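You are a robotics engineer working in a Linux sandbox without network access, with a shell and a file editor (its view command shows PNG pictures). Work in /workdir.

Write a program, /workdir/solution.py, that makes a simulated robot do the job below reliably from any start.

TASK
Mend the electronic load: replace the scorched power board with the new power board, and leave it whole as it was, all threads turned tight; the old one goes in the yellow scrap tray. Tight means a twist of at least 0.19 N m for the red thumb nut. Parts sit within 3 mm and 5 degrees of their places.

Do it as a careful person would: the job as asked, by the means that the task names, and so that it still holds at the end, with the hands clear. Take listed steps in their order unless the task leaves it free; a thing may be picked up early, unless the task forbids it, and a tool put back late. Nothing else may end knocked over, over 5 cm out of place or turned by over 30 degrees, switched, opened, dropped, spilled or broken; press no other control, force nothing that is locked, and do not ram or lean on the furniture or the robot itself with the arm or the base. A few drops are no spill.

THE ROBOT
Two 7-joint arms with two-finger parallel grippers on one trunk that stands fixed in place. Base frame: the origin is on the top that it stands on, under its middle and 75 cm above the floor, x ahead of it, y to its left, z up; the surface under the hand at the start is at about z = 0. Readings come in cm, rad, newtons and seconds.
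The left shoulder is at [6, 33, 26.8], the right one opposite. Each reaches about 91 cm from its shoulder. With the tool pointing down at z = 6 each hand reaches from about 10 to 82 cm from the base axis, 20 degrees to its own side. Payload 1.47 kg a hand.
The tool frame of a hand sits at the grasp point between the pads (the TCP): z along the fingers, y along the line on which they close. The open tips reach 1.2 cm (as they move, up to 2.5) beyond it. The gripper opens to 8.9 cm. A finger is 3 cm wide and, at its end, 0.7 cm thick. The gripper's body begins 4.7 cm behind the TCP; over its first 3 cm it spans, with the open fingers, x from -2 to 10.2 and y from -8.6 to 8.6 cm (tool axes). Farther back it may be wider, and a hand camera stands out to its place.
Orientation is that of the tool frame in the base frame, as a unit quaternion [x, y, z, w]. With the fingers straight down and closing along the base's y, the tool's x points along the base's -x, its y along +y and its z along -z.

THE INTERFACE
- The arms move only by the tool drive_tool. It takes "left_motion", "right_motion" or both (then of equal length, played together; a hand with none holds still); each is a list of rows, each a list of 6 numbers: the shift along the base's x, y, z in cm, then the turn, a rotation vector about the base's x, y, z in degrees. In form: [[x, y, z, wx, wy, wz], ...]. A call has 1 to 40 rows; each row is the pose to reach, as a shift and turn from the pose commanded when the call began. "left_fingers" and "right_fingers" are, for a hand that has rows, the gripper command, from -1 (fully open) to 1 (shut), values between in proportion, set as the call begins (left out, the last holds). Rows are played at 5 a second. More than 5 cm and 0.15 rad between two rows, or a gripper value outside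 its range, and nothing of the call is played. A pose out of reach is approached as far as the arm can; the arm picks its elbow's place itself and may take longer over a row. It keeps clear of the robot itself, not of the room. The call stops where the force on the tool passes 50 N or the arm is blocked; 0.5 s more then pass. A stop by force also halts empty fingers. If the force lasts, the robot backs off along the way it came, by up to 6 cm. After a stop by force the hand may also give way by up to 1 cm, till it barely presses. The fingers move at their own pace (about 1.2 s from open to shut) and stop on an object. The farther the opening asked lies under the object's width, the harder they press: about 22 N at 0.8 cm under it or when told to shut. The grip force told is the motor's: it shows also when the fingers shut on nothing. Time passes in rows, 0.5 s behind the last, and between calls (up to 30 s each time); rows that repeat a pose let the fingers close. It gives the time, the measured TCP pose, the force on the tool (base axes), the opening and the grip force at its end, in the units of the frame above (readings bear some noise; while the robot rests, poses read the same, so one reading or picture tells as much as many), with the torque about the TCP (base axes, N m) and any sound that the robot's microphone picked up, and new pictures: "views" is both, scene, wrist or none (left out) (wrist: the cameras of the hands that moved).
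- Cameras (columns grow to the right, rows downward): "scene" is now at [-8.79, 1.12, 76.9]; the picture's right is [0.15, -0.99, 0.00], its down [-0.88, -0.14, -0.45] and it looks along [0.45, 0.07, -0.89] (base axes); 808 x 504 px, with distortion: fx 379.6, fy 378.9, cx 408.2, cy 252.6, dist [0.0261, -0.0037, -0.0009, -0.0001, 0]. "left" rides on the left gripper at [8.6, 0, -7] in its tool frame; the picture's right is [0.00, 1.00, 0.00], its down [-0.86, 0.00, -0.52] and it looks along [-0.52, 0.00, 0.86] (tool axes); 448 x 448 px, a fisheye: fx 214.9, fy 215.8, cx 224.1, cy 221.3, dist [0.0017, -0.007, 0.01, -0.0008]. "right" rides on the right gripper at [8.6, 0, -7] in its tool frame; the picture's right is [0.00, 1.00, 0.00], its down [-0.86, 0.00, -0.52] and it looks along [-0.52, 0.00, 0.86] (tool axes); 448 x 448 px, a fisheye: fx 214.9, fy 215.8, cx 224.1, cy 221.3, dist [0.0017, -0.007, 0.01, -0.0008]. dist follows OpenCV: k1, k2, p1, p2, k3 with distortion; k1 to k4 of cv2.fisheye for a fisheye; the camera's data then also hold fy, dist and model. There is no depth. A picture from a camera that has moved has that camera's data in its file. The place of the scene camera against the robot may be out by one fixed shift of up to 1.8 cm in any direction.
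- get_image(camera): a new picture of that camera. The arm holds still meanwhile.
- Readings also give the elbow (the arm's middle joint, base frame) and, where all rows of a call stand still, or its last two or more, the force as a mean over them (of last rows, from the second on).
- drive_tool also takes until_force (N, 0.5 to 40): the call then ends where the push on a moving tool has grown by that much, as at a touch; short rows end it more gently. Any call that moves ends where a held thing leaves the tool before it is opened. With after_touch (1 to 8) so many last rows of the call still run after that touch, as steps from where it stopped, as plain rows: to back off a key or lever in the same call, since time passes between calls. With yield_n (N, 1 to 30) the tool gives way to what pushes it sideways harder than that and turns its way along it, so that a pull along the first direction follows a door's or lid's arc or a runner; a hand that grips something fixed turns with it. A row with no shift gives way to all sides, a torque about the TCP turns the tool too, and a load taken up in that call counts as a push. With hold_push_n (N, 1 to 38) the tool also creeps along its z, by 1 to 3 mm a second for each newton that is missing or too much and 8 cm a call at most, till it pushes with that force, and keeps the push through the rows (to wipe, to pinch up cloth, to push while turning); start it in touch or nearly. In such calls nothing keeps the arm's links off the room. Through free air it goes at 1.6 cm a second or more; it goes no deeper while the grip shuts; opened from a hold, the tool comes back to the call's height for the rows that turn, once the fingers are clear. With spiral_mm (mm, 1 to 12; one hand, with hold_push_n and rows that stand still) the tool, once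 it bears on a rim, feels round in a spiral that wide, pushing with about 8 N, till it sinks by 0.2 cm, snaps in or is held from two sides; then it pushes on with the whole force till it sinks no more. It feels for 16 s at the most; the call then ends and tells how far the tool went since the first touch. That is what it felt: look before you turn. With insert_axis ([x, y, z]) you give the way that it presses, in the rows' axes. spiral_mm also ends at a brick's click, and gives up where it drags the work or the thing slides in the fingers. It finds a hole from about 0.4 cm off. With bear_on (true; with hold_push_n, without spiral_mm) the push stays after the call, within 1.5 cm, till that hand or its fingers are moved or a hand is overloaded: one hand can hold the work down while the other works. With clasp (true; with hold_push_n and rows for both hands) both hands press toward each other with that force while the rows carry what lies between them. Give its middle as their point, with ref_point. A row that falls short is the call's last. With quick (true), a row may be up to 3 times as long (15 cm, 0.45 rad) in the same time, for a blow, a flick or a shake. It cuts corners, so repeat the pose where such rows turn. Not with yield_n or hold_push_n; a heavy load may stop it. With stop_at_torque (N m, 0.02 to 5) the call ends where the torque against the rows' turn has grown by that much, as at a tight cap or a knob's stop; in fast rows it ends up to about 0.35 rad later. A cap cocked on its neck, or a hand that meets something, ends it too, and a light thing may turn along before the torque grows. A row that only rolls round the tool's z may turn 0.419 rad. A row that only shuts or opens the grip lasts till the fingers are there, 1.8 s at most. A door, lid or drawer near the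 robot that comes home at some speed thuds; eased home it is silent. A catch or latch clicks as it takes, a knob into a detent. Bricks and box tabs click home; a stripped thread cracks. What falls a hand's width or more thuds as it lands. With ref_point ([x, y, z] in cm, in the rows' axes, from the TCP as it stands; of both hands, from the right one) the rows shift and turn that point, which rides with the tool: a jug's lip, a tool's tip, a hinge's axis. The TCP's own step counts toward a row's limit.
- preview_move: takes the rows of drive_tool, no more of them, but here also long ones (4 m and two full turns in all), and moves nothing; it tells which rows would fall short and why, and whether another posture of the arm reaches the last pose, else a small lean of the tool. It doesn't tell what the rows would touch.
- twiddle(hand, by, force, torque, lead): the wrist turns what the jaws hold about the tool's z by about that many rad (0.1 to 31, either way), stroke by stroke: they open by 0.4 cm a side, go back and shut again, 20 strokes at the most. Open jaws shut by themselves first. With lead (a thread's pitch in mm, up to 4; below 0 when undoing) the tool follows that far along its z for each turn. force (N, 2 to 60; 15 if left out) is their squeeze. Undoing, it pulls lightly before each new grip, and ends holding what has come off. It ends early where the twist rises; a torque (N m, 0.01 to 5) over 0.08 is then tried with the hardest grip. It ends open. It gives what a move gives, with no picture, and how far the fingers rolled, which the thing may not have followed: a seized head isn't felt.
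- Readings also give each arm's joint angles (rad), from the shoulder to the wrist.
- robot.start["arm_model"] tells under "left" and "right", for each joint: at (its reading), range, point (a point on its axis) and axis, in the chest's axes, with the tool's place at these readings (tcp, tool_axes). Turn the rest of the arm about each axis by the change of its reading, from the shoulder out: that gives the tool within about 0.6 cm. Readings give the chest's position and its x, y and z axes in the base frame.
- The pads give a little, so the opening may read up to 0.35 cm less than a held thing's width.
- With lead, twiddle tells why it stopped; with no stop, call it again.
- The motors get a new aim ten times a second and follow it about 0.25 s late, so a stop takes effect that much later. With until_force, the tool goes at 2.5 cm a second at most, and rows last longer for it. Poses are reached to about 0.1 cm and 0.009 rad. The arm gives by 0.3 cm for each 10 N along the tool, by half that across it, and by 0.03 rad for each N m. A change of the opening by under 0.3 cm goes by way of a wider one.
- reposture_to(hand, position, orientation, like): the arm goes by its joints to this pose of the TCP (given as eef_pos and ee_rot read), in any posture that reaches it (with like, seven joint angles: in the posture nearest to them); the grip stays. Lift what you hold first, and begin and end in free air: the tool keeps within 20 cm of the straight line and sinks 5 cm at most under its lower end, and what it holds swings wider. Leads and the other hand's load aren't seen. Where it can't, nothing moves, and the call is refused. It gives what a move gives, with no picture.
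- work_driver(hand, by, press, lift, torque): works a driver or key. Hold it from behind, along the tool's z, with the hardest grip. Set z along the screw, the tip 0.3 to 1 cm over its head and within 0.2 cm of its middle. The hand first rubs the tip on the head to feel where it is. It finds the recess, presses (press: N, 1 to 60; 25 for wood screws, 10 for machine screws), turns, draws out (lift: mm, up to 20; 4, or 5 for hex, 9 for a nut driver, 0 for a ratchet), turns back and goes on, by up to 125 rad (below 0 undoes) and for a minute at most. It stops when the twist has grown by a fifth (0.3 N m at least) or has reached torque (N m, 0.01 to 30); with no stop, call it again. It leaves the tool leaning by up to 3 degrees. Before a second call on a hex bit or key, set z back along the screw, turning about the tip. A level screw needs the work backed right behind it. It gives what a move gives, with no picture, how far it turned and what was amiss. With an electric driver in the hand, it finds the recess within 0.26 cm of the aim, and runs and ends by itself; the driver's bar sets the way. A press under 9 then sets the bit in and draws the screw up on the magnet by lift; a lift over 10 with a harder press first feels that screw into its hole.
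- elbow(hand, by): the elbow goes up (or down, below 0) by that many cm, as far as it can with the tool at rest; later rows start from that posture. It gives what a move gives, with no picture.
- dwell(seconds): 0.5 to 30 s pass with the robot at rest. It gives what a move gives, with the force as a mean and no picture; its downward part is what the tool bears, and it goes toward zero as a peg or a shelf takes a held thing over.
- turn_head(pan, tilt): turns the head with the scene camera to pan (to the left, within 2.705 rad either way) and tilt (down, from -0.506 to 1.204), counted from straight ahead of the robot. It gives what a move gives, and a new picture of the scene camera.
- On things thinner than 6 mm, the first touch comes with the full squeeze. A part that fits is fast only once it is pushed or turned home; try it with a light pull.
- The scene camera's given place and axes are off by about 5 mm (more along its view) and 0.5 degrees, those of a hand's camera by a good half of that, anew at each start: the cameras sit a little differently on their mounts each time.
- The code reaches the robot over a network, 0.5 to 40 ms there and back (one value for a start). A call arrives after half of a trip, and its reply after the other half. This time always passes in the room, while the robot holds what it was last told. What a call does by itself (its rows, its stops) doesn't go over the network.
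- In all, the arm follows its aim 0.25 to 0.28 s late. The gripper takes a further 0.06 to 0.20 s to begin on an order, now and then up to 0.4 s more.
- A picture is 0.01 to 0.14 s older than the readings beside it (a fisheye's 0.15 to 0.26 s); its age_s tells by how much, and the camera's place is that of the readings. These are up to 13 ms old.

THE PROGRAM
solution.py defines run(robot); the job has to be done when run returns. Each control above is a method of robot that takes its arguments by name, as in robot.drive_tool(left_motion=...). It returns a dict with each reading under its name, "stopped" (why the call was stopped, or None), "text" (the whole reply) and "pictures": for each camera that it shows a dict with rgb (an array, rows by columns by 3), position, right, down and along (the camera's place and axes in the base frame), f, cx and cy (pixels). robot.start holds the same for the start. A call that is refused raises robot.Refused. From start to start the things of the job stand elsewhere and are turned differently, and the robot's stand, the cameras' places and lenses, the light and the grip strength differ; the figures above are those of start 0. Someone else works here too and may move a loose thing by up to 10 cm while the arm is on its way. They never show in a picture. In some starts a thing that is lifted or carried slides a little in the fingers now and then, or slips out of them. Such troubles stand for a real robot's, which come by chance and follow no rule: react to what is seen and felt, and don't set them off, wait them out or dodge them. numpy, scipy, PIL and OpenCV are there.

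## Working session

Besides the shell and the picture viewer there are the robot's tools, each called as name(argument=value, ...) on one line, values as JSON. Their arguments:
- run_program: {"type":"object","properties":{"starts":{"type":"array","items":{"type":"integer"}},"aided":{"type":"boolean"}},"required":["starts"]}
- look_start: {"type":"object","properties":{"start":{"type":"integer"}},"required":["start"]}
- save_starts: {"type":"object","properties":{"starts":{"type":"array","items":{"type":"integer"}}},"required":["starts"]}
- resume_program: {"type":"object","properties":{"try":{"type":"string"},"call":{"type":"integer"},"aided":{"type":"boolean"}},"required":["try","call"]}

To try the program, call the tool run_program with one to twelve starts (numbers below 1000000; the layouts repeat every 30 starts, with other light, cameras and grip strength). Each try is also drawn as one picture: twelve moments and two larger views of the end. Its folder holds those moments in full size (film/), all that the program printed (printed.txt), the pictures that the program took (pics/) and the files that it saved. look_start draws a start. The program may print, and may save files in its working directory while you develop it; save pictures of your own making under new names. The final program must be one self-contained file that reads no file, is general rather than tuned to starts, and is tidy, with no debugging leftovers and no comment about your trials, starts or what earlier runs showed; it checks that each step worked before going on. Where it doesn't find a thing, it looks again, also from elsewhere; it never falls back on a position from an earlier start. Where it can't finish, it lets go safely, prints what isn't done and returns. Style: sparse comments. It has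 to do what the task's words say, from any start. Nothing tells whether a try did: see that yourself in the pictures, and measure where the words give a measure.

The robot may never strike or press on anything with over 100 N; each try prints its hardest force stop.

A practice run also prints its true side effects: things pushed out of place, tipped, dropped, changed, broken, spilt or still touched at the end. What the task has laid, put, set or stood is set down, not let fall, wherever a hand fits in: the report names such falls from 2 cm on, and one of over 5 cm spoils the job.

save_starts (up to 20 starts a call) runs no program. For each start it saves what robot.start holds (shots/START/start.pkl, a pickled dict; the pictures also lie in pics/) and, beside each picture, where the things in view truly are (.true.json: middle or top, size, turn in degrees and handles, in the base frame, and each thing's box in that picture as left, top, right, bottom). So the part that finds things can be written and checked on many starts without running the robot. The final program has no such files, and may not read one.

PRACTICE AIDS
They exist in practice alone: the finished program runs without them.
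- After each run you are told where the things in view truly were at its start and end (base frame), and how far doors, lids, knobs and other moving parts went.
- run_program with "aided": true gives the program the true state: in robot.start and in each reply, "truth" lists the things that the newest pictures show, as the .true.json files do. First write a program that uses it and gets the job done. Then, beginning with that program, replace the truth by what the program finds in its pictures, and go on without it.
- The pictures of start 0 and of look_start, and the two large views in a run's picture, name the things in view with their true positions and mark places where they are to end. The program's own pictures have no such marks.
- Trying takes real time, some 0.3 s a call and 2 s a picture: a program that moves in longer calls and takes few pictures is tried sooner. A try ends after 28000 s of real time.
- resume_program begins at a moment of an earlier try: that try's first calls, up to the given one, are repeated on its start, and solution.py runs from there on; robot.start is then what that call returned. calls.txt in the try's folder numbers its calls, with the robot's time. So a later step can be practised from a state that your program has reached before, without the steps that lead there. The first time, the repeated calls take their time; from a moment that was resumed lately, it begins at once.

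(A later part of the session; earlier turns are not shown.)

run_program(starts=[0,173,20,22,3,4], aided=true)

```text
start 0: the program ran to its end; ended at 41 s after 942 calls; force stops 0; side effects: none; picture: runs/012_start0/film.png
truly, at the start (base frame, cm): new power board middle [15.1, 5.9, 0.9], turned 93.0 degrees; heat sink middle [37.4, 19.0, 6.5], turned -90.0 degrees; cooling fan middle [37.4, 19.0, 9.0], turned -90.0 degrees; white spacer middle [37.4, 24.6, 6.9], turned -90.0 degrees; white spacer middle [37.4, 13.4, 6.9], turned -90.0 degrees; red thumb nut middle [37.4, 24.6, 9.4], turned -90.0 degrees; red thumb nut middle [37.4, 13.4, 9.4], turned -90.0 degrees; scorched power board middle [36.0, 19.0, 5.5], turned -90.0 degrees; scrap top [43.0, 4.0, 0.4], turned -90.0 degrees; orange cube relay middle [40.5, -8.9, 2.9], turned -90.0 degrees; round buzzer middle [45.5, -8.9, 1.9], turned -90.0 degrees; purple driver module middle [45.5, -14.1, 2.1], turned -90.0 degrees; electronic load middle [36.0, 19.0, 4.6], turned -90.0 degrees; three-way terminal middle [40.5, -14.1, 2.1], turned -90.0 degrees; electronic load leaflet middle [62.6, 16.9, 13.3], turned -85.0 degrees; red driver module middle [35.5, -8.9, 2.1], turned -90.0 degrees
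truly, at the end (base frame, cm): new power board middle [15.1, 5.9, 0.9], turned 93.0 degrees; heat sink middle [37.4, 19.0, 6.5], turned -90.0 degrees; cooling fan middle [37.4, 19.0, 9.0], turned -90.0 degrees; white spacer middle [37.4, 24.6, 6.9], turned -90.0 degrees; white spacer middle [37.4, 13.4, 6.9], turned -90.0 degrees; red thumb nut middle [37.4, 24.6, 9.4], turned -90.0 degrees; red thumb nut middle [37.4, 13.4, 9.4], turned -90.0 degrees; scorched power board middle [36.0, 19.0, 5.5], turned -90.0 degrees; scrap top [43.0, 4.0, 0.4], turned -90.0 degrees; blue cube relay middle [25.5, -8.9, 2.9], turned -90.0 degrees; blue cube relay middle [30.5, -8.9, 2.9], turned -90.0 degrees; red driver module middle [35.5, -8.9, 2.1], turned -90.0 degrees; yellow flat fuse middle [30.5, -14.1, 2.1], turned -90.0 degrees; two-way terminal middle [25.5, -14.1, 2.1], turned -90.0 degrees; orange cube relay middle [40.5, -8.9, 2.9], turned -90.0 degrees; foam pad middle [35.5, -11.5, 0.8], turned -90.0 degrees

start 173: the program ran to its end; ended at 15 s after 6 calls; force stops 0; side effects: none; picture: runs/012_start173/film.png
truly, at the start (base frame, cm): new power board middle [3.6, 12.1, 0.9], turned 6.0 degrees; heat sink middle [27.4, 19.0, 6.5], turned -90.0 degrees; cooling fan middle [27.4, 19.0, 9.0], turned -90.0 degrees; white spacer middle [27.4, 13.4, 6.9], turned -90.0 degrees; red thumb nut middle [27.4, 24.6, 9.4], turned -90.0 degrees; red thumb nut middle [27.4, 13.4, 9.4], turned -90.0 degrees; scorched power board middle [26.0, 19.0, 5.5], turned -90.0 degrees; scrap top [24.0, 3.0, 0.4], turned -94.0 degrees; electronic load leaflet middle [45.3, 17.3, 13.3], turned -94.0 degrees; round buzzer middle [35.5, -8.9, 1.9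], turned -90.0 degrees; orange cube relay middle [30.5, -8.9, 2.9], turned -90.0 degrees; purple driver module middle [35.5, -14.1, 2.1], turned -90.0 degrees; three-way terminal middle [30.5, -14.1, 2.1], turned -90.0 degrees; red driver module middle [25.5, -8.9, 2.1], turned -90.0 degrees; yellow scrap tray middle [24.0, 3.0, 1.4], turned -94.0 degrees; four-way terminal middle [25.5, -14.1, 2.1], turned -90.0 degrees
truly, at the end (base frame, cm): new power board middle [3.6, 12.1, 0.9], turned 6.0 degrees; heat sink middle [27.4, 19.0, 6.5], turned -90.0 degrees; cooling fan middle [27.4, 19.0, 9.0], turned -90.0 degrees; white spacer middle [27.4, 13.4, 6.9], turned -90.0 degrees; red thumb nut middle [27.4, 24.6, 9.4], turned -90.0 degrees; red thumb nut middle [27.4, 13.4, 9.4], turned -90.0 degrees; scorched power board middle [26.0, 19.0, 5.5], turned -90.0 degrees; scrap top [24.0, 3.0, 0.4], turned -94.0 degrees; relay controller leaflet middle [53.9, -30.0, 13.3], turned -90.0 degrees; purple driver module middle [35.5, -14.1, 2.1], turned -90.0 degrees; three-way terminal middle [30.5, -14.1, 2.1], turned -90.0 degrees; orange cube relay middle [30.5, -8.9, 2.9], turned -90.0 degrees; four-way terminal middle [25.5, -14.1, 2.1], turned -90.0 degrees; round buzzer middle [35.5, -8.9, 1.9], turned -90.0 degrees; relay controller middle [25.5, -30.0, 1.4], turned -90.0 degrees; yellow flat fuse middle [20.5, -14.1, 2.1], turned -90.0 degrees

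start 20: the program ran to its end; ended at 17 s after 6 calls; force stops 0; side effects: none; picture: runs/012_start20/film.png
truly, at the start (base frame, cm): new power board middle [17.3, 9.2, 0.9], turned -81.0 degrees; heat sink middle [32.4, 24.0, 6.5], turned -90.0 degrees; cooling fan middle [32.4, 24.0, 9.0], turned -90.0 degrees; white spacer middle [32.4, 18.4, 6.9], turned -90.0 degrees; red thumb nut middle [32.4, 29.6, 9.4], turned -90.0 degrees; red thumb nut middle [32.4, 18.4, 9.4], turned -90.0 degrees; scorched power board middle [31.0, 24.0, 5.5], turned -90.0 degrees; scrap top [38.0, 9.0, 0.4], turned -90.0 degrees; round buzzer middle [40.5, -3.9, 1.9], turned -90.0 degrees; orange cube relay middle [35.5, -3.9, 2.9], turned -90.0 degrees; purple driver module middle [40.5, -9.1, 2.1], turned -90.0 degrees; yellow scrap tray middle [38.0, 9.0, 1.4], turned -90.0 degrees; three-way terminal middle [35.5, -9.1, 2.1], turned -90.0 degrees; electronic load leaflet middle [61.3, 21.2, 13.3], turned -94.0 degrees; red driver module middle [30.5, -3.9, 2.1], turned -90.0 degrees; four-way terminal middle [30.5, -9.1, 2.1], turned -90.0 degrees
truly, at the end (base frame, cm): new power board middle [17.3, 9.2, 0.9], turned -81.0 degrees; heat sink middle [32.4, 24.0, 6.5], turned -90.0 degrees; cooling fan middle [32.4, 24.0, 9.0], turned -90.0 degrees; white spacer middle [32.4, 18.4, 6.9], turned -90.0 degrees; red thumb nut middle [32.4, 29.6, 9.4], turned -90.0 degrees; red thumb nut middle [32.4, 18.4, 9.4], turned -90.0 degrees; scorched power board middle [31.0, 24.0, 5.5], turned -90.0 degrees; scrap top [38.0, 9.0, 0.4], turned -90.0 degrees; relay controller middle [30.5, -25.0, 1.4], turned -90.0 degrees; three-way terminal middle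 [35.5, -9.1, 2.1], turned -90.0 degrees; four-way terminal middle [30.5, -9.1, 2.1], turned -90.0 degrees; relay controller leaflet middle [58.9, -25.0, 13.3], turned -90.0 degrees; purple driver module middle [40.5, -9.1, 2.1], turned -90.0 degrees; yellow flat fuse middle [25.5, -9.1, 2.1], turned -90.0 degrees; orange cube relay middle [35.5, -3.9, 2.9], turned -90.0 degrees; blue cube relay middle [25.5, -3.9, 2.9], turned -90.0 degrees

start 22: the program ran to its end; ended at 16 s after 6 calls; force stops 0; side effects: none; picture: runs/012_start22/film.png
truly, at the start (base frame, cm): new power board middle [18.0, 9.3, 0.9], turned -14.0 degrees; heat sink middle [32.4, 19.0, 6.5], turned -90.0 degrees; cooling fan middle [32.4, 19.0, 9.0], turned -90.0 degrees; white spacer middle [32.4, 13.4, 6.9], turned -90.0 degrees; red thumb nut middle [32.4, 24.6, 9.4], turned -90.0 degrees; red thumb nut middle [32.4, 13.4, 9.4], turned -90.0 degrees; scorched power board middle [31.0, 19.0, 5.5], turned -90.0 degrees; scrap top [38.0, 4.0, 0.4], turned -90.0 degrees; electronic load leaflet middle [60.7, 17.9, 13.3], turned -92.0 degrees; round buzzer middle [40.5, -8.9, 1.9], turned -90.0 degrees; yellow scrap tray middle [38.0, 4.0, 1.4], turned -90.0 degrees; orange cube relay middle [35.5, -8.9, 2.9], turned -90.0 degrees; purple driver module middle [40.5, -14.1, 2.1], turned -90.0 degrees; red driver module middle [30.5, -8.9, 2.1], turned -90.0 degrees; three-way terminal middle [35.5, -14.1, 2.1], turned -90.0 degrees; blue cube relay middle [25.5, -8.9, 2.9], turned -90.0 degrees
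truly, at the end (base frame, cm): new power board middle [18.0, 9.3, 0.9], turned -14.0 degrees; heat sink middle [32.4, 19.0, 6.5], turned -90.0 degrees; cooling fan middle [32.4, 19.0, 9.0], turned -90.0 degrees; white spacer middle [32.4, 13.4, 6.9], turned -90.0 degrees; red thumb nut middle [32.4, 24.6, 9.4], turned -90.0 degrees; red thumb nut middle [32.4, 13.4, 9.4], turned -90.0 degrees; scorched power board middle [31.0, 19.0, 5.5], turned -90.0 degrees; scrap top [38.0, 4.0, 0.4], turned -90.0 degrees; three-way terminal middle [35.5, -14.1, 2.1], turned -90.0 degrees; four-way terminal middle [30.5, -14.1, 2.1], turned -90.0 degrees; orange cube relay middle [35.5, -8.9, 2.9], turned -90.0 degrees; purple driver module middle [40.5, -14.1, 2.1], turned -90.0 degrees; yellow flat fuse middle [25.5, -14.1, 2.1], turned -90.0 degrees; relay controller middle [30.5, -30.0, 1.4], turned -90.0 degrees; blue cube relay middle [25.5, -8.9, 2.9], turned -90.0 degrees; red driver module middle [30.5, -8.9, 2.1], turned -90.0 degrees

start 3: the program ran to its end; ended at 17 s after 6 calls; force stops 0; side effects: none; picture: runs/012_start3/film.png
truly, at the start (base frame, cm): new power board middle [30.1, 0.7, 0.9], turned 139.0 degrees; heat sink middle [37.4, 19.0, 6.5], turned -90.0 degrees; cooling fan middle [37.4, 19.0, 9.0], turned -90.0 degrees; red thumb nut middle [37.4, 24.6, 9.4], turned -90.0 degrees; red thumb nut middle [37.4, 13.4, 9.4], turned -90.0 degrees; scorched power board middle [36.0, 19.0, 5.5], turned -90.0 degrees; scrap top [22.9, 16.3, 0.4], turned -169.0 degrees; orange cube relay middle [40.5, -8.9, 2.9], turned -90.0 degrees; red driver module middle [35.5, -8.9, 2.1], turned -90.0 degrees; blue cube relay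 middle [30.5, -8.9, 2.9], turned -90.0 degrees; round buzzer middle [45.5, -8.9, 1.9], turned -90.0 degrees; electronic load middle [36.0, 19.0, 4.6], turned -90.0 degrees; blue cube relay middle [25.5, -8.9, 2.9], turned -90.0 degrees; three-way terminal middle [40.5, -14.1, 2.1], turned -90.0 degrees; foam pad middle [35.5, -11.5, 0.8], turned -90.0 degrees; four-way terminal middle [35.5, -14.1, 2.1], turned -90.0 degrees
truly, at the end (base frame, cm): new power board middle [30.1, 0.7, 0.9], turned 139.0 degrees; heat sink middle [37.4, 19.0, 6.5], turned -90.0 degrees; cooling fan middle [37.4, 19.0, 9.0], turned -90.0 degrees; white spacer middle [37.4, 13.4, 6.9], turned -90.0 degrees; red thumb nut middle [37.4, 24.6, 9.4], turned -90.0 degrees; red thumb nut middle [37.4, 13.4, 9.4], turned -90.0 degrees; scorched power board middle [36.0, 19.0, 5.5], turned -90.0 degrees; scrap top [22.9, 16.3, 0.4], turned -169.0 degrees; yellow flat fuse middle [30.5, -14.1, 2.1], turned -90.0 degrees; four-way terminal middle [35.5, -14.1, 2.1], turned -90.0 degrees; three-way terminal middle [40.5, -14.1, 2.1], turned -90.0 degrees; blue cube relay middle [30.5, -8.9, 2.9], turned -90.0 degrees; two-way terminal middle [25.5, -14.1, 2.1], turned -90.0 degrees; orange cube relay middle [40.5, -8.9, 2.9], turned -90.0 degrees; relay controller middle [35.5, -30.0, 1.4], turned -90.0 degrees; red driver module middle [35.5, -8.9, 2.1], turned -90.0 degrees

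start 4: the program ran to its end; ended at 17 s after 6 calls; force stops 0; side effects: none; picture: runs/012_start4/film.png
truly, at the start (base frame, cm): new power board middle [23.9, 27.0, 0.9], turned -78.0 degrees; heat sink middle [37.4, 19.0, 6.5], turned -90.0 degrees; cooling fan middle [37.4, 19.0, 9.0], turned -90.0 degrees; red thumb nut middle [37.4, 24.6, 9.4], turned -90.0 degrees; red thumb nut middle [37.4, 13.4, 9.4], turned -90.0 degrees; scorched power board middle [36.0, 19.0, 5.5], turned -90.0 degrees; scrap top [36.2, 0.0, 0.4], turned 95.0 degrees; electronic load leaflet middle [60.3, 18.3, 13.3], turned -105.0 degrees; orange cube relay middle [40.5, -8.9, 2.9], turned -90.0 degrees; round buzzer middle [45.5, -8.9, 1.9], turned -90.0 degrees; yellow scrap tray middle [36.2, 0.0, 1.4], turned 95.0 degrees; red driver module middle [35.5, -8.9, 2.1], turned -90.0 degrees; purple driver module middle [45.5, -14.1, 2.1], turned -90.0 degrees; three-way terminal middle [40.5, -14.1, 2.1], turned -90.0 degrees; blue cube relay middle [30.5, -8.9, 2.9], turned -90.0 degrees; electronic load middle [36.0, 19.0, 4.6], turned -90.0 degrees
truly, at the end (base frame, cm): new power board middle [23.9, 27.0, 0.9], turned -78.0 degrees; heat sink middle [37.4, 19.0, 6.5], turned -90.0 degrees; cooling fan middle [37.4, 19.0, 9.0], turned -90.0 degrees; white spacer middle [37.4, 13.4, 6.9], turned -90.0 degrees; red thumb nut middle [37.4, 24.6, 9.4], turned -90.0 degrees; red thumb nut middle [37.4, 13.4, 9.4], turned -90.0 degrees; scorched power board middle [36.0, 19.0, 5.5], turned -90.0 degrees; scrap top [36.2, 0.0, 0.4], turned 95.0 degrees; yellow flat fuse middle [30.5, -14.1, 2.1], turned -90.0 degrees; four-way terminal middle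 [35.5, -14.1, 2.1], turned -90.0 degrees; three-way terminal middle [40.5, -14.1, 2.1], turned -90.0 degrees; blue cube relay middle [30.5, -8.9, 2.9], turned -90.0 degrees; two-way terminal middle [25.5, -14.1, 2.1], turned -90.0 degrees; orange cube relay middle [40.5, -8.9, 2.9], turned -90.0 degrees; relay controller middle [35.5, -30.0, 1.4], turned -90.0 degrees; red driver module middle [35.5, -8.9, 2.1], turned -90.0 degrees
```

```bash
cd /workdir && ls && ls runs | tail -20 && wc -l src/*.py dev/*.py
```

```text
dev
list_starts.py
mont.py
pics
runs
shots
solution.py
src
start0
v
008_start298
008_start30
008_start303
008_start344
008_start381
008_start67
009_start30
010_start12
010_start137
010_start226
010_start298
010_start67
010_start8
011_start30
012_start0
012_start173
012_start20
012_start22
012_start3
012_start4
   157 src/a_geometry.py
   118 src/b_parts.py
   239 src/c_vision.py
   152 src/d_arm.py
    69 src/e_bench.py
   701 src/f_job.py
    45 dev/base.py
     7 dev/build.py
    86 dev/dims.py
    31 dev/dims2.py
    22 dev/e1.py
    31 dev/e2.py
    59 dev/e3.py
   104 dev/e4.py
    48 dev/e5.py
     3 dev/e6.py
    34 dev/e7.py
    42 dev/kin.py
    29 dev/kin_cls.py
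    40 dev/rec.py
    34 dev/replay.py
     6 dev/scenes.py
    15 dev/sheet.py
    26 dev/t1.py
    28 dev/t2.py
    42 dev/t3.py
     9 dev/t4.py
    30 dev/t5.py
    18 dev/t6.py
    12 dev/t7.py
    10 dev/t8.py
   154 dev/v1.py
    27 dev/v2.py
    28 dev/v3.py
    79 dev/vis0.py
    16 dev/x.py
    14 dev/x_reach.py
  2565 total
```

```bash
cd /workdir && cat src/a_geometry.py src/b_parts.py
```

```text
"""Mend the electronic load with the right arm. Lengths are in cm, angles in degrees."""
import math
import re

import cv2
import numpy as np
from scipy import ndimage
from scipy.optimize import least_squares
from scipy.spatial.transform import Rotation

inv, norm = np.linalg.inv, np.linalg.norm
UP = np.array([0.0, 0.0, 1.0])
DOWN = np.diag([-1.0, 1.0, -1.0])


class Trouble(Exception):
    """A step did not work."""


class Lost(Trouble):
    """The held part has left the fingers."""


# ---------------------------------------------------------------- geometry

def turn(axis, degrees):
    return Rotation.from_euler(axis, degrees, degrees=True).as_matrix()


def pose(place=(0, 0, 0), axes=None):
    T = np.eye(4)
    T[:3, 3] = place
    if axes is not None:
        T[:3, :3] = axes
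    return T


def flat(x, y, z=0.0, yaw=0.0):
    return pose((x, y, z), turn('z', yaw))


def raised(T, by):
    return pose(UP * by) @ T


def twist(v):
    return pose(v[:3], Rotation.from_rotvec(v[3:6]).as_matrix())


def apply(T, points):
    return np.asarray(points, float) @ T[:3, :3].T + T[:3, 3]


def heading(v):
    return math.degrees(math.atan2(v[1], v[0]))


def wrap(degrees, period=360):
    return (degrees + period / 2) % period - period / 2


def tilt(T):
    return math.degrees(math.acos(np.clip(T[2, 2], -1, 1)))


def rotvec(axes):
    return Rotation.from_matrix(axes).as_rotvec(degrees=True)


def box(x0, x1, y0, y1):
    return np.array([[x0, y0], [x1, y0], [x1, y1], [x0, y1]], float)


def disc(radius, x=0.0, y=0.0, sides=20):
    a = np.arange(sides) * 2 * np.pi / sides
    return np.c_[np.cos(a), np.sin(a)] * radius / math.cos(math.pi / sides) ** 0.5 + [x, y]


class Prism:
    """An upright convex prism. With z0 == z1 it is a mark on a surface that faces up (or down)."""

    def __init__(self, outline, z0, z1, colour=None, outlined=True, facing=1):
        self.outline, self.z0, self.z1 = outline, z0, z1
        self.colour, self.outlined, self.facing = colour, outlined, facing
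        self.sides = np.roll(outline, -1, 0) - outline
        self.normals = np.c_[self.sides[:, 1], -self.sides[:, 0], np.zeros(len(outline))]
        self.normals /= norm(self.normals, axis=1)[:, None]
        self.planes = np.vstack([self.normals, UP, -UP])
        self.offsets = np.r_[(self.normals[:, :2] * outline).sum(1), z1, -z0]

    def edges(self, spacing):
        """Rows of point, tangent and the normals of the two faces that meet there."""
        rows = []
        mark = self.z0 == self.z1
        for a, side, n, before in zip(self.outline, self.sides, self.normals, np.roll(self.normals, 1, 0)):
            count = max(1, round(norm(side) / spacing))
            for t in (np.arange(count) + 0.5) / count:
                for z, face in [(self.z1, UP * self.facing)] if mark else [(self.z1, UP), (self.z0, -UP)]:
                    rows.append([*(a + t * side), z, *side / norm(side), 0, *n, *face])
            count = round((self.z1 - self.z0) / spacing)
            rows += [[*a, self.z0 + (i + 0.5) / count * (self.z1 - self.z0), *UP, *n, *before] for i in range(count)]
        return np.array(rows)

    def hides(self, points, eye, slack=0.04):
        gap = self.offsets - slack - points @ self.planes.T
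        rate = (eye - points) @ self.planes.T
        t = gap / np.where(np.abs(rate) < 1e-9, 1e-9, rate)
        enter = np.where(rate <= -1e-9, t, 0).max(1)
        leave = np.where(rate > -1e-9, t, 1).min(1)
        return leave > np.maximum(enter, 0)

    def holds(self, points, margin=0.0):
        return (points @ self.planes.T <= self.offsets + margin).all(-1)

    def corners(self):
        return np.array([[*p, z] for p in self.outline for z in (self.z0, self.z1)])

    def face(self, z, spacing, inset):
        low, high = self.outline.min(0) + inset, self.outline.max(0) - inset
        xs, ys = (np.linspace(a, b, max(2, math.ceil((b - a) / spacing) + 1)) for a, b in zip(low, high))
        points = np.array([[x, y, z] for x in xs for y in ys])
        return points[(points @ self.normals.T <= self.offsets[:-2] - inset + 0.03).all(1)]

    def moved(self, by):
        return Prism(self.outline + by[:2], self.z0 + by[2], self.z1 + by[2], self.colour, self.outlined, self.facing)


COLOURS = ('red', 'yellow', 'green', 'white', 'dark', 'grey', 'metal')
TONES = {'red': (0, 1, 0), 'yellow': (0, 0, 1), 'white': (1, 0, 0), 'black': (-1, 0, 0)}


class Shape:
    """Prisms with samples along their edges and coloured spots on their faces."""

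    def __init__(self, prisms, spacing):
        self.prisms = prisms
        self.solids = [p for p in prisms if p.z1 > p.z0]
        self.corners = np.vstack([p.corners() for p in self.solids])
        self.middle = (self.corners.min(0) + self.corners.max(0)) / 2
        self.radius = norm(self.corners - self.middle, axis=1).max()
        drawn = [(p, p.edges(spacing)) for p in prisms if p.outlined]
        self.edges = np.vstack([e for _, e in drawn])
        self.is_mark = np.concatenate([np.full(len(e), p.z0 == p.z1) for p, e in drawn])
        self.is_foot = np.concatenate([(e[:, 11] < 0) & (p.z1 - p.z0 > 2.5) for p, e in drawn])
        self.tones = np.vstack([np.tile(TONES.get(p.colour, (0, 0, 0)), (len(e), 1)) for p, e in drawn])
        spots = []
        for i, p in enumerate(prisms):
            if p.colour not in COLOURS:
                continue
            found = [[*q, *UP * p.facing] for q in p.face(p.z1, spacing * 1.5, min(0.4, spacing * 0.7))]
            if p.z1 > p.z0:
                found += [[*q, *-UP] for q in p.face(p.z0, spacing * 1.5, min(0.4, spacing * 0.7))]
            if p.z1 - p.z0 > 0.8:
                found += [[*(a + s / 2), (p.z0 + p.z1) / 2, *n] for a, s, n in zip(p.outline, p.sides, p.normals)]
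            spots += [[*q, COLOURS.index(p.colour)] for q in found
                      if not any(o.holds(np.array(q[:3]), 0.12) for o in prisms[i + 1:])]
        self.spots = np.array(spots)


# ---------------------------------------------------------------- the things
# The load's frame has x from its front to its back and z up from the table.

STUDS = ((1.4, 5.6), (1.4, -5.6))
STUD_TOP, FRAME_TOP, TRAY_FLOOR = 9.2, 5.03, 0.4
THREAD_PITCH = 0.125
TIGHT = 0.26


def holes(z, facing=1):
    return [Prism(disc(0.45, 0, y, 10), z, z, facing=facing) for _, y in STUDS]


def walls(x, y, thick, z0, z1):
    sides = (-x, x, y - thick, y), (-x, x, -y, thick - y), (x - thick, x, -y, y), (-x, thick - x, -y, y)
    return [Prism(box(*side), z0, z1) for side in sides]


def board(plate, connector):
    return [Prism(box(-3.79, 3.79, -2.5, 2.5), 0, 0.13, plate),
            Prism(box(-3.29, -2.05, -1.3, 1.3), 0.13, 1.86, connector),
            Prism(box(0.37, 2.44, 0.31, 1.89), 0.13, 0.56, 'dark'),
            Prism(box(0.37, 2.44, -1.89, -0.31), 0.13, 0.56, 'dark')]


LOAD = [Prism(box(-5.39, 5.39, -7.89, 7.89), 0, 4.54, 'grey'),
        Prism(box(-4.24, 4.24, -2.94, 2.94), 4.6, FRAME_TOP, 'black'),
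        *[Prism(disc(0.37, x, y, 12), 4.6, STUD_TOP, outlined=False) for x, y in STUDS]]
TRAY = [Prism(box(-6.2, 6.2, -4.7, 4.7), 0, 2.8, 'yellow')]
SINK = [Prism(box(-2.27, 2.27, -6.78, 6.78), 0, 0.49, 'metal'),
        Prism(box(-2.3, 2.3, -3.07, 3.07), 0.49, 2.6, 'metal'), *holes(0.49), *holes(0, -1)]
SPACER = [Prism(disc(0.9, sides=24), 0, 2.4, 'metal'),
          Prism(disc(0.9, sides=24), 2.4, 2.4, 'white'), Prism(disc(0.42, sides=12), 2.4, 2.4, 'black'),
          Prism(disc(0.9, sides=24), 0, 0, 'white', facing=-1), Prism(disc(0.42, sides=12), 0, 0, 'black', facing=-1)]
FAN = [Prism(box(-2.47, 2.47, -6.78, 6.78), 0, 0.28, 'grey'), Prism(box(-2.48, 2.48, -2.48, 2.48), 0.28, 1.78, 'dark'),
       Prism(disc(2.32, sides=28), 1.78, 1.78, 'black'), Prism(disc(0.82), 1.76, 1.76, 'white'),
       *holes(0.28), *holes(0, -1)]
NUT = [Prism(disc(0.76), 0, 0.83, 'red'), Prism(disc(1.255, sides=28), 0.83, 1.94, 'red'),
       Prism(disc(0.41, sides=10), 1.94, 1.94), Prism(disc(0.41, sides=10), 0, 0, facing=-1)]


def tip_reach(opening):
    return 2.53 - 1.28 * (opening / 8.87) ** 2.9


def fingers(opening):
    tip, half = tip_reach(opening), opening / 2
    steps = ((1.55, half - 0.05, half + 0.85, tip + 0.05), (1.6, half + 0.5, half + 1.5, tip - 1.2),
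             (1.7, half + 0.2, half + 2.6, tip - 3.1), (1.7, 1, 8.8, tip - 4.8))
    return [Prism(box(-x, x, *sorted((side * y0, side * y1))), -6, z) for x, y0, y1, z in steps for side in (1, -1)]


PALM = Prism(box(-3, 4.2, -7, 7), -14, -4.6)
HOUSING = [Prism(box(-2.2, 10.4, -3, 3), -9, -4.7), Prism(box(-4, 10.4, -4, 4), -20, -9), Prism(disc(6), -30, -15)]


def undersides(prisms):
    """Points on the ends of the hand's prisms that point down."""
    return np.vstack([p.face(p.z1, 0.8 if p.z1 > -2 else 1.5, 0) for p in prisms])


class Thing:
    """`period` is the turn after which it looks the same, 0 if it is round; `sure` the likeness that tells it."""

    def __init__(self, name, prisms, spacing, period, sure, solids=None):
        self.name, self.period, self.sure = name, period, sure
        self.shape = Shape(prisms, spacing)
        self.solids = solids or self.shape.solids
        self.pose = None
        self.seated = self.lost = False

    def middle(self):
        return apply(self.pose, self.shape.middle)

    def rests(self):
        return [flat(0, 0, 0, a) for a in np.arange(0, self.period or 1, min(12, 70 / self.shape.radius))]

    def alike(self, T, like):
        """The pose that looks the same as T and is turned most nearly as `like` is."""
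        offset = heading((T[:3, :3].T @ like[:3, 0]))
        return T @ flat(0, 0, 0, offset - wrap(offset, self.period) if self.period else offset)

    def apart(self, A, B):
        return norm(apply(A, self.shape.corners) - apply(self.alike(B, A), self.shape.corners), axis=1).max()


class Part(Thing):
    """`pinch` is where the fingertips go, `widths` what they then hold at each turn of the hand, `rim` what it passes."""

    def __init__(self, name, prisms, spacing, period, sure, seat, rim, pinch, widths, slack):
        super().__init__(name, prisms, spacing, period, sure)
        self.seat, self.depth = pose(seat), rim - seat[2]
        self.pinch, self.widths, self.slack = np.array(pinch), widths, slack
        self.points = np.vstack([p.face(z, 1.0, 0) for p in self.solids for z in (p.z0, p.z1)] + [self.shape.corners])

    def grasp(self, spin, lean):
        """The tool's pose in the part's frame."""
        tips = self.pinch + UP * 1.2 * abs(math.sin(math.radians(lean)))
        return pose(tips, turn('z', spin) @ turn('y', lean) @ DOWN) @ pose(-UP * tip_reach(self.width(spin)))

    def width(self, spin):
        return self.widths[spin if self.period else 0]


def make_board(name, plate, connector, sure):
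    return Part(name, board(plate, connector), 0.3, 360, sure, (0, 0, 4.6), FRAME_TOP, (-2.67, 0, 0.66),
                {0: 2.61, -90: 1.25, 180: 2.61, 90: 1.25}, 1.4)


def make_plate(name, prisms, z, tips, width, slack, sure):
    return Part(name, prisms, 0.35, 180, sure, (1.4, 0, z), STUD_TOP, (0, 0, tips), {0: width, 180: width}, slack)


def make_pair(name, prisms, z, tips, width, slack, sure):
    return [Part(f'{side} {name}', prisms, 0.17, 0, sure, (x, y, z), STUD_TOP, (0, 0, tips), {0: width}, slack)
            for side, (x, y) in zip(('left', 'right'), STUDS)]
```

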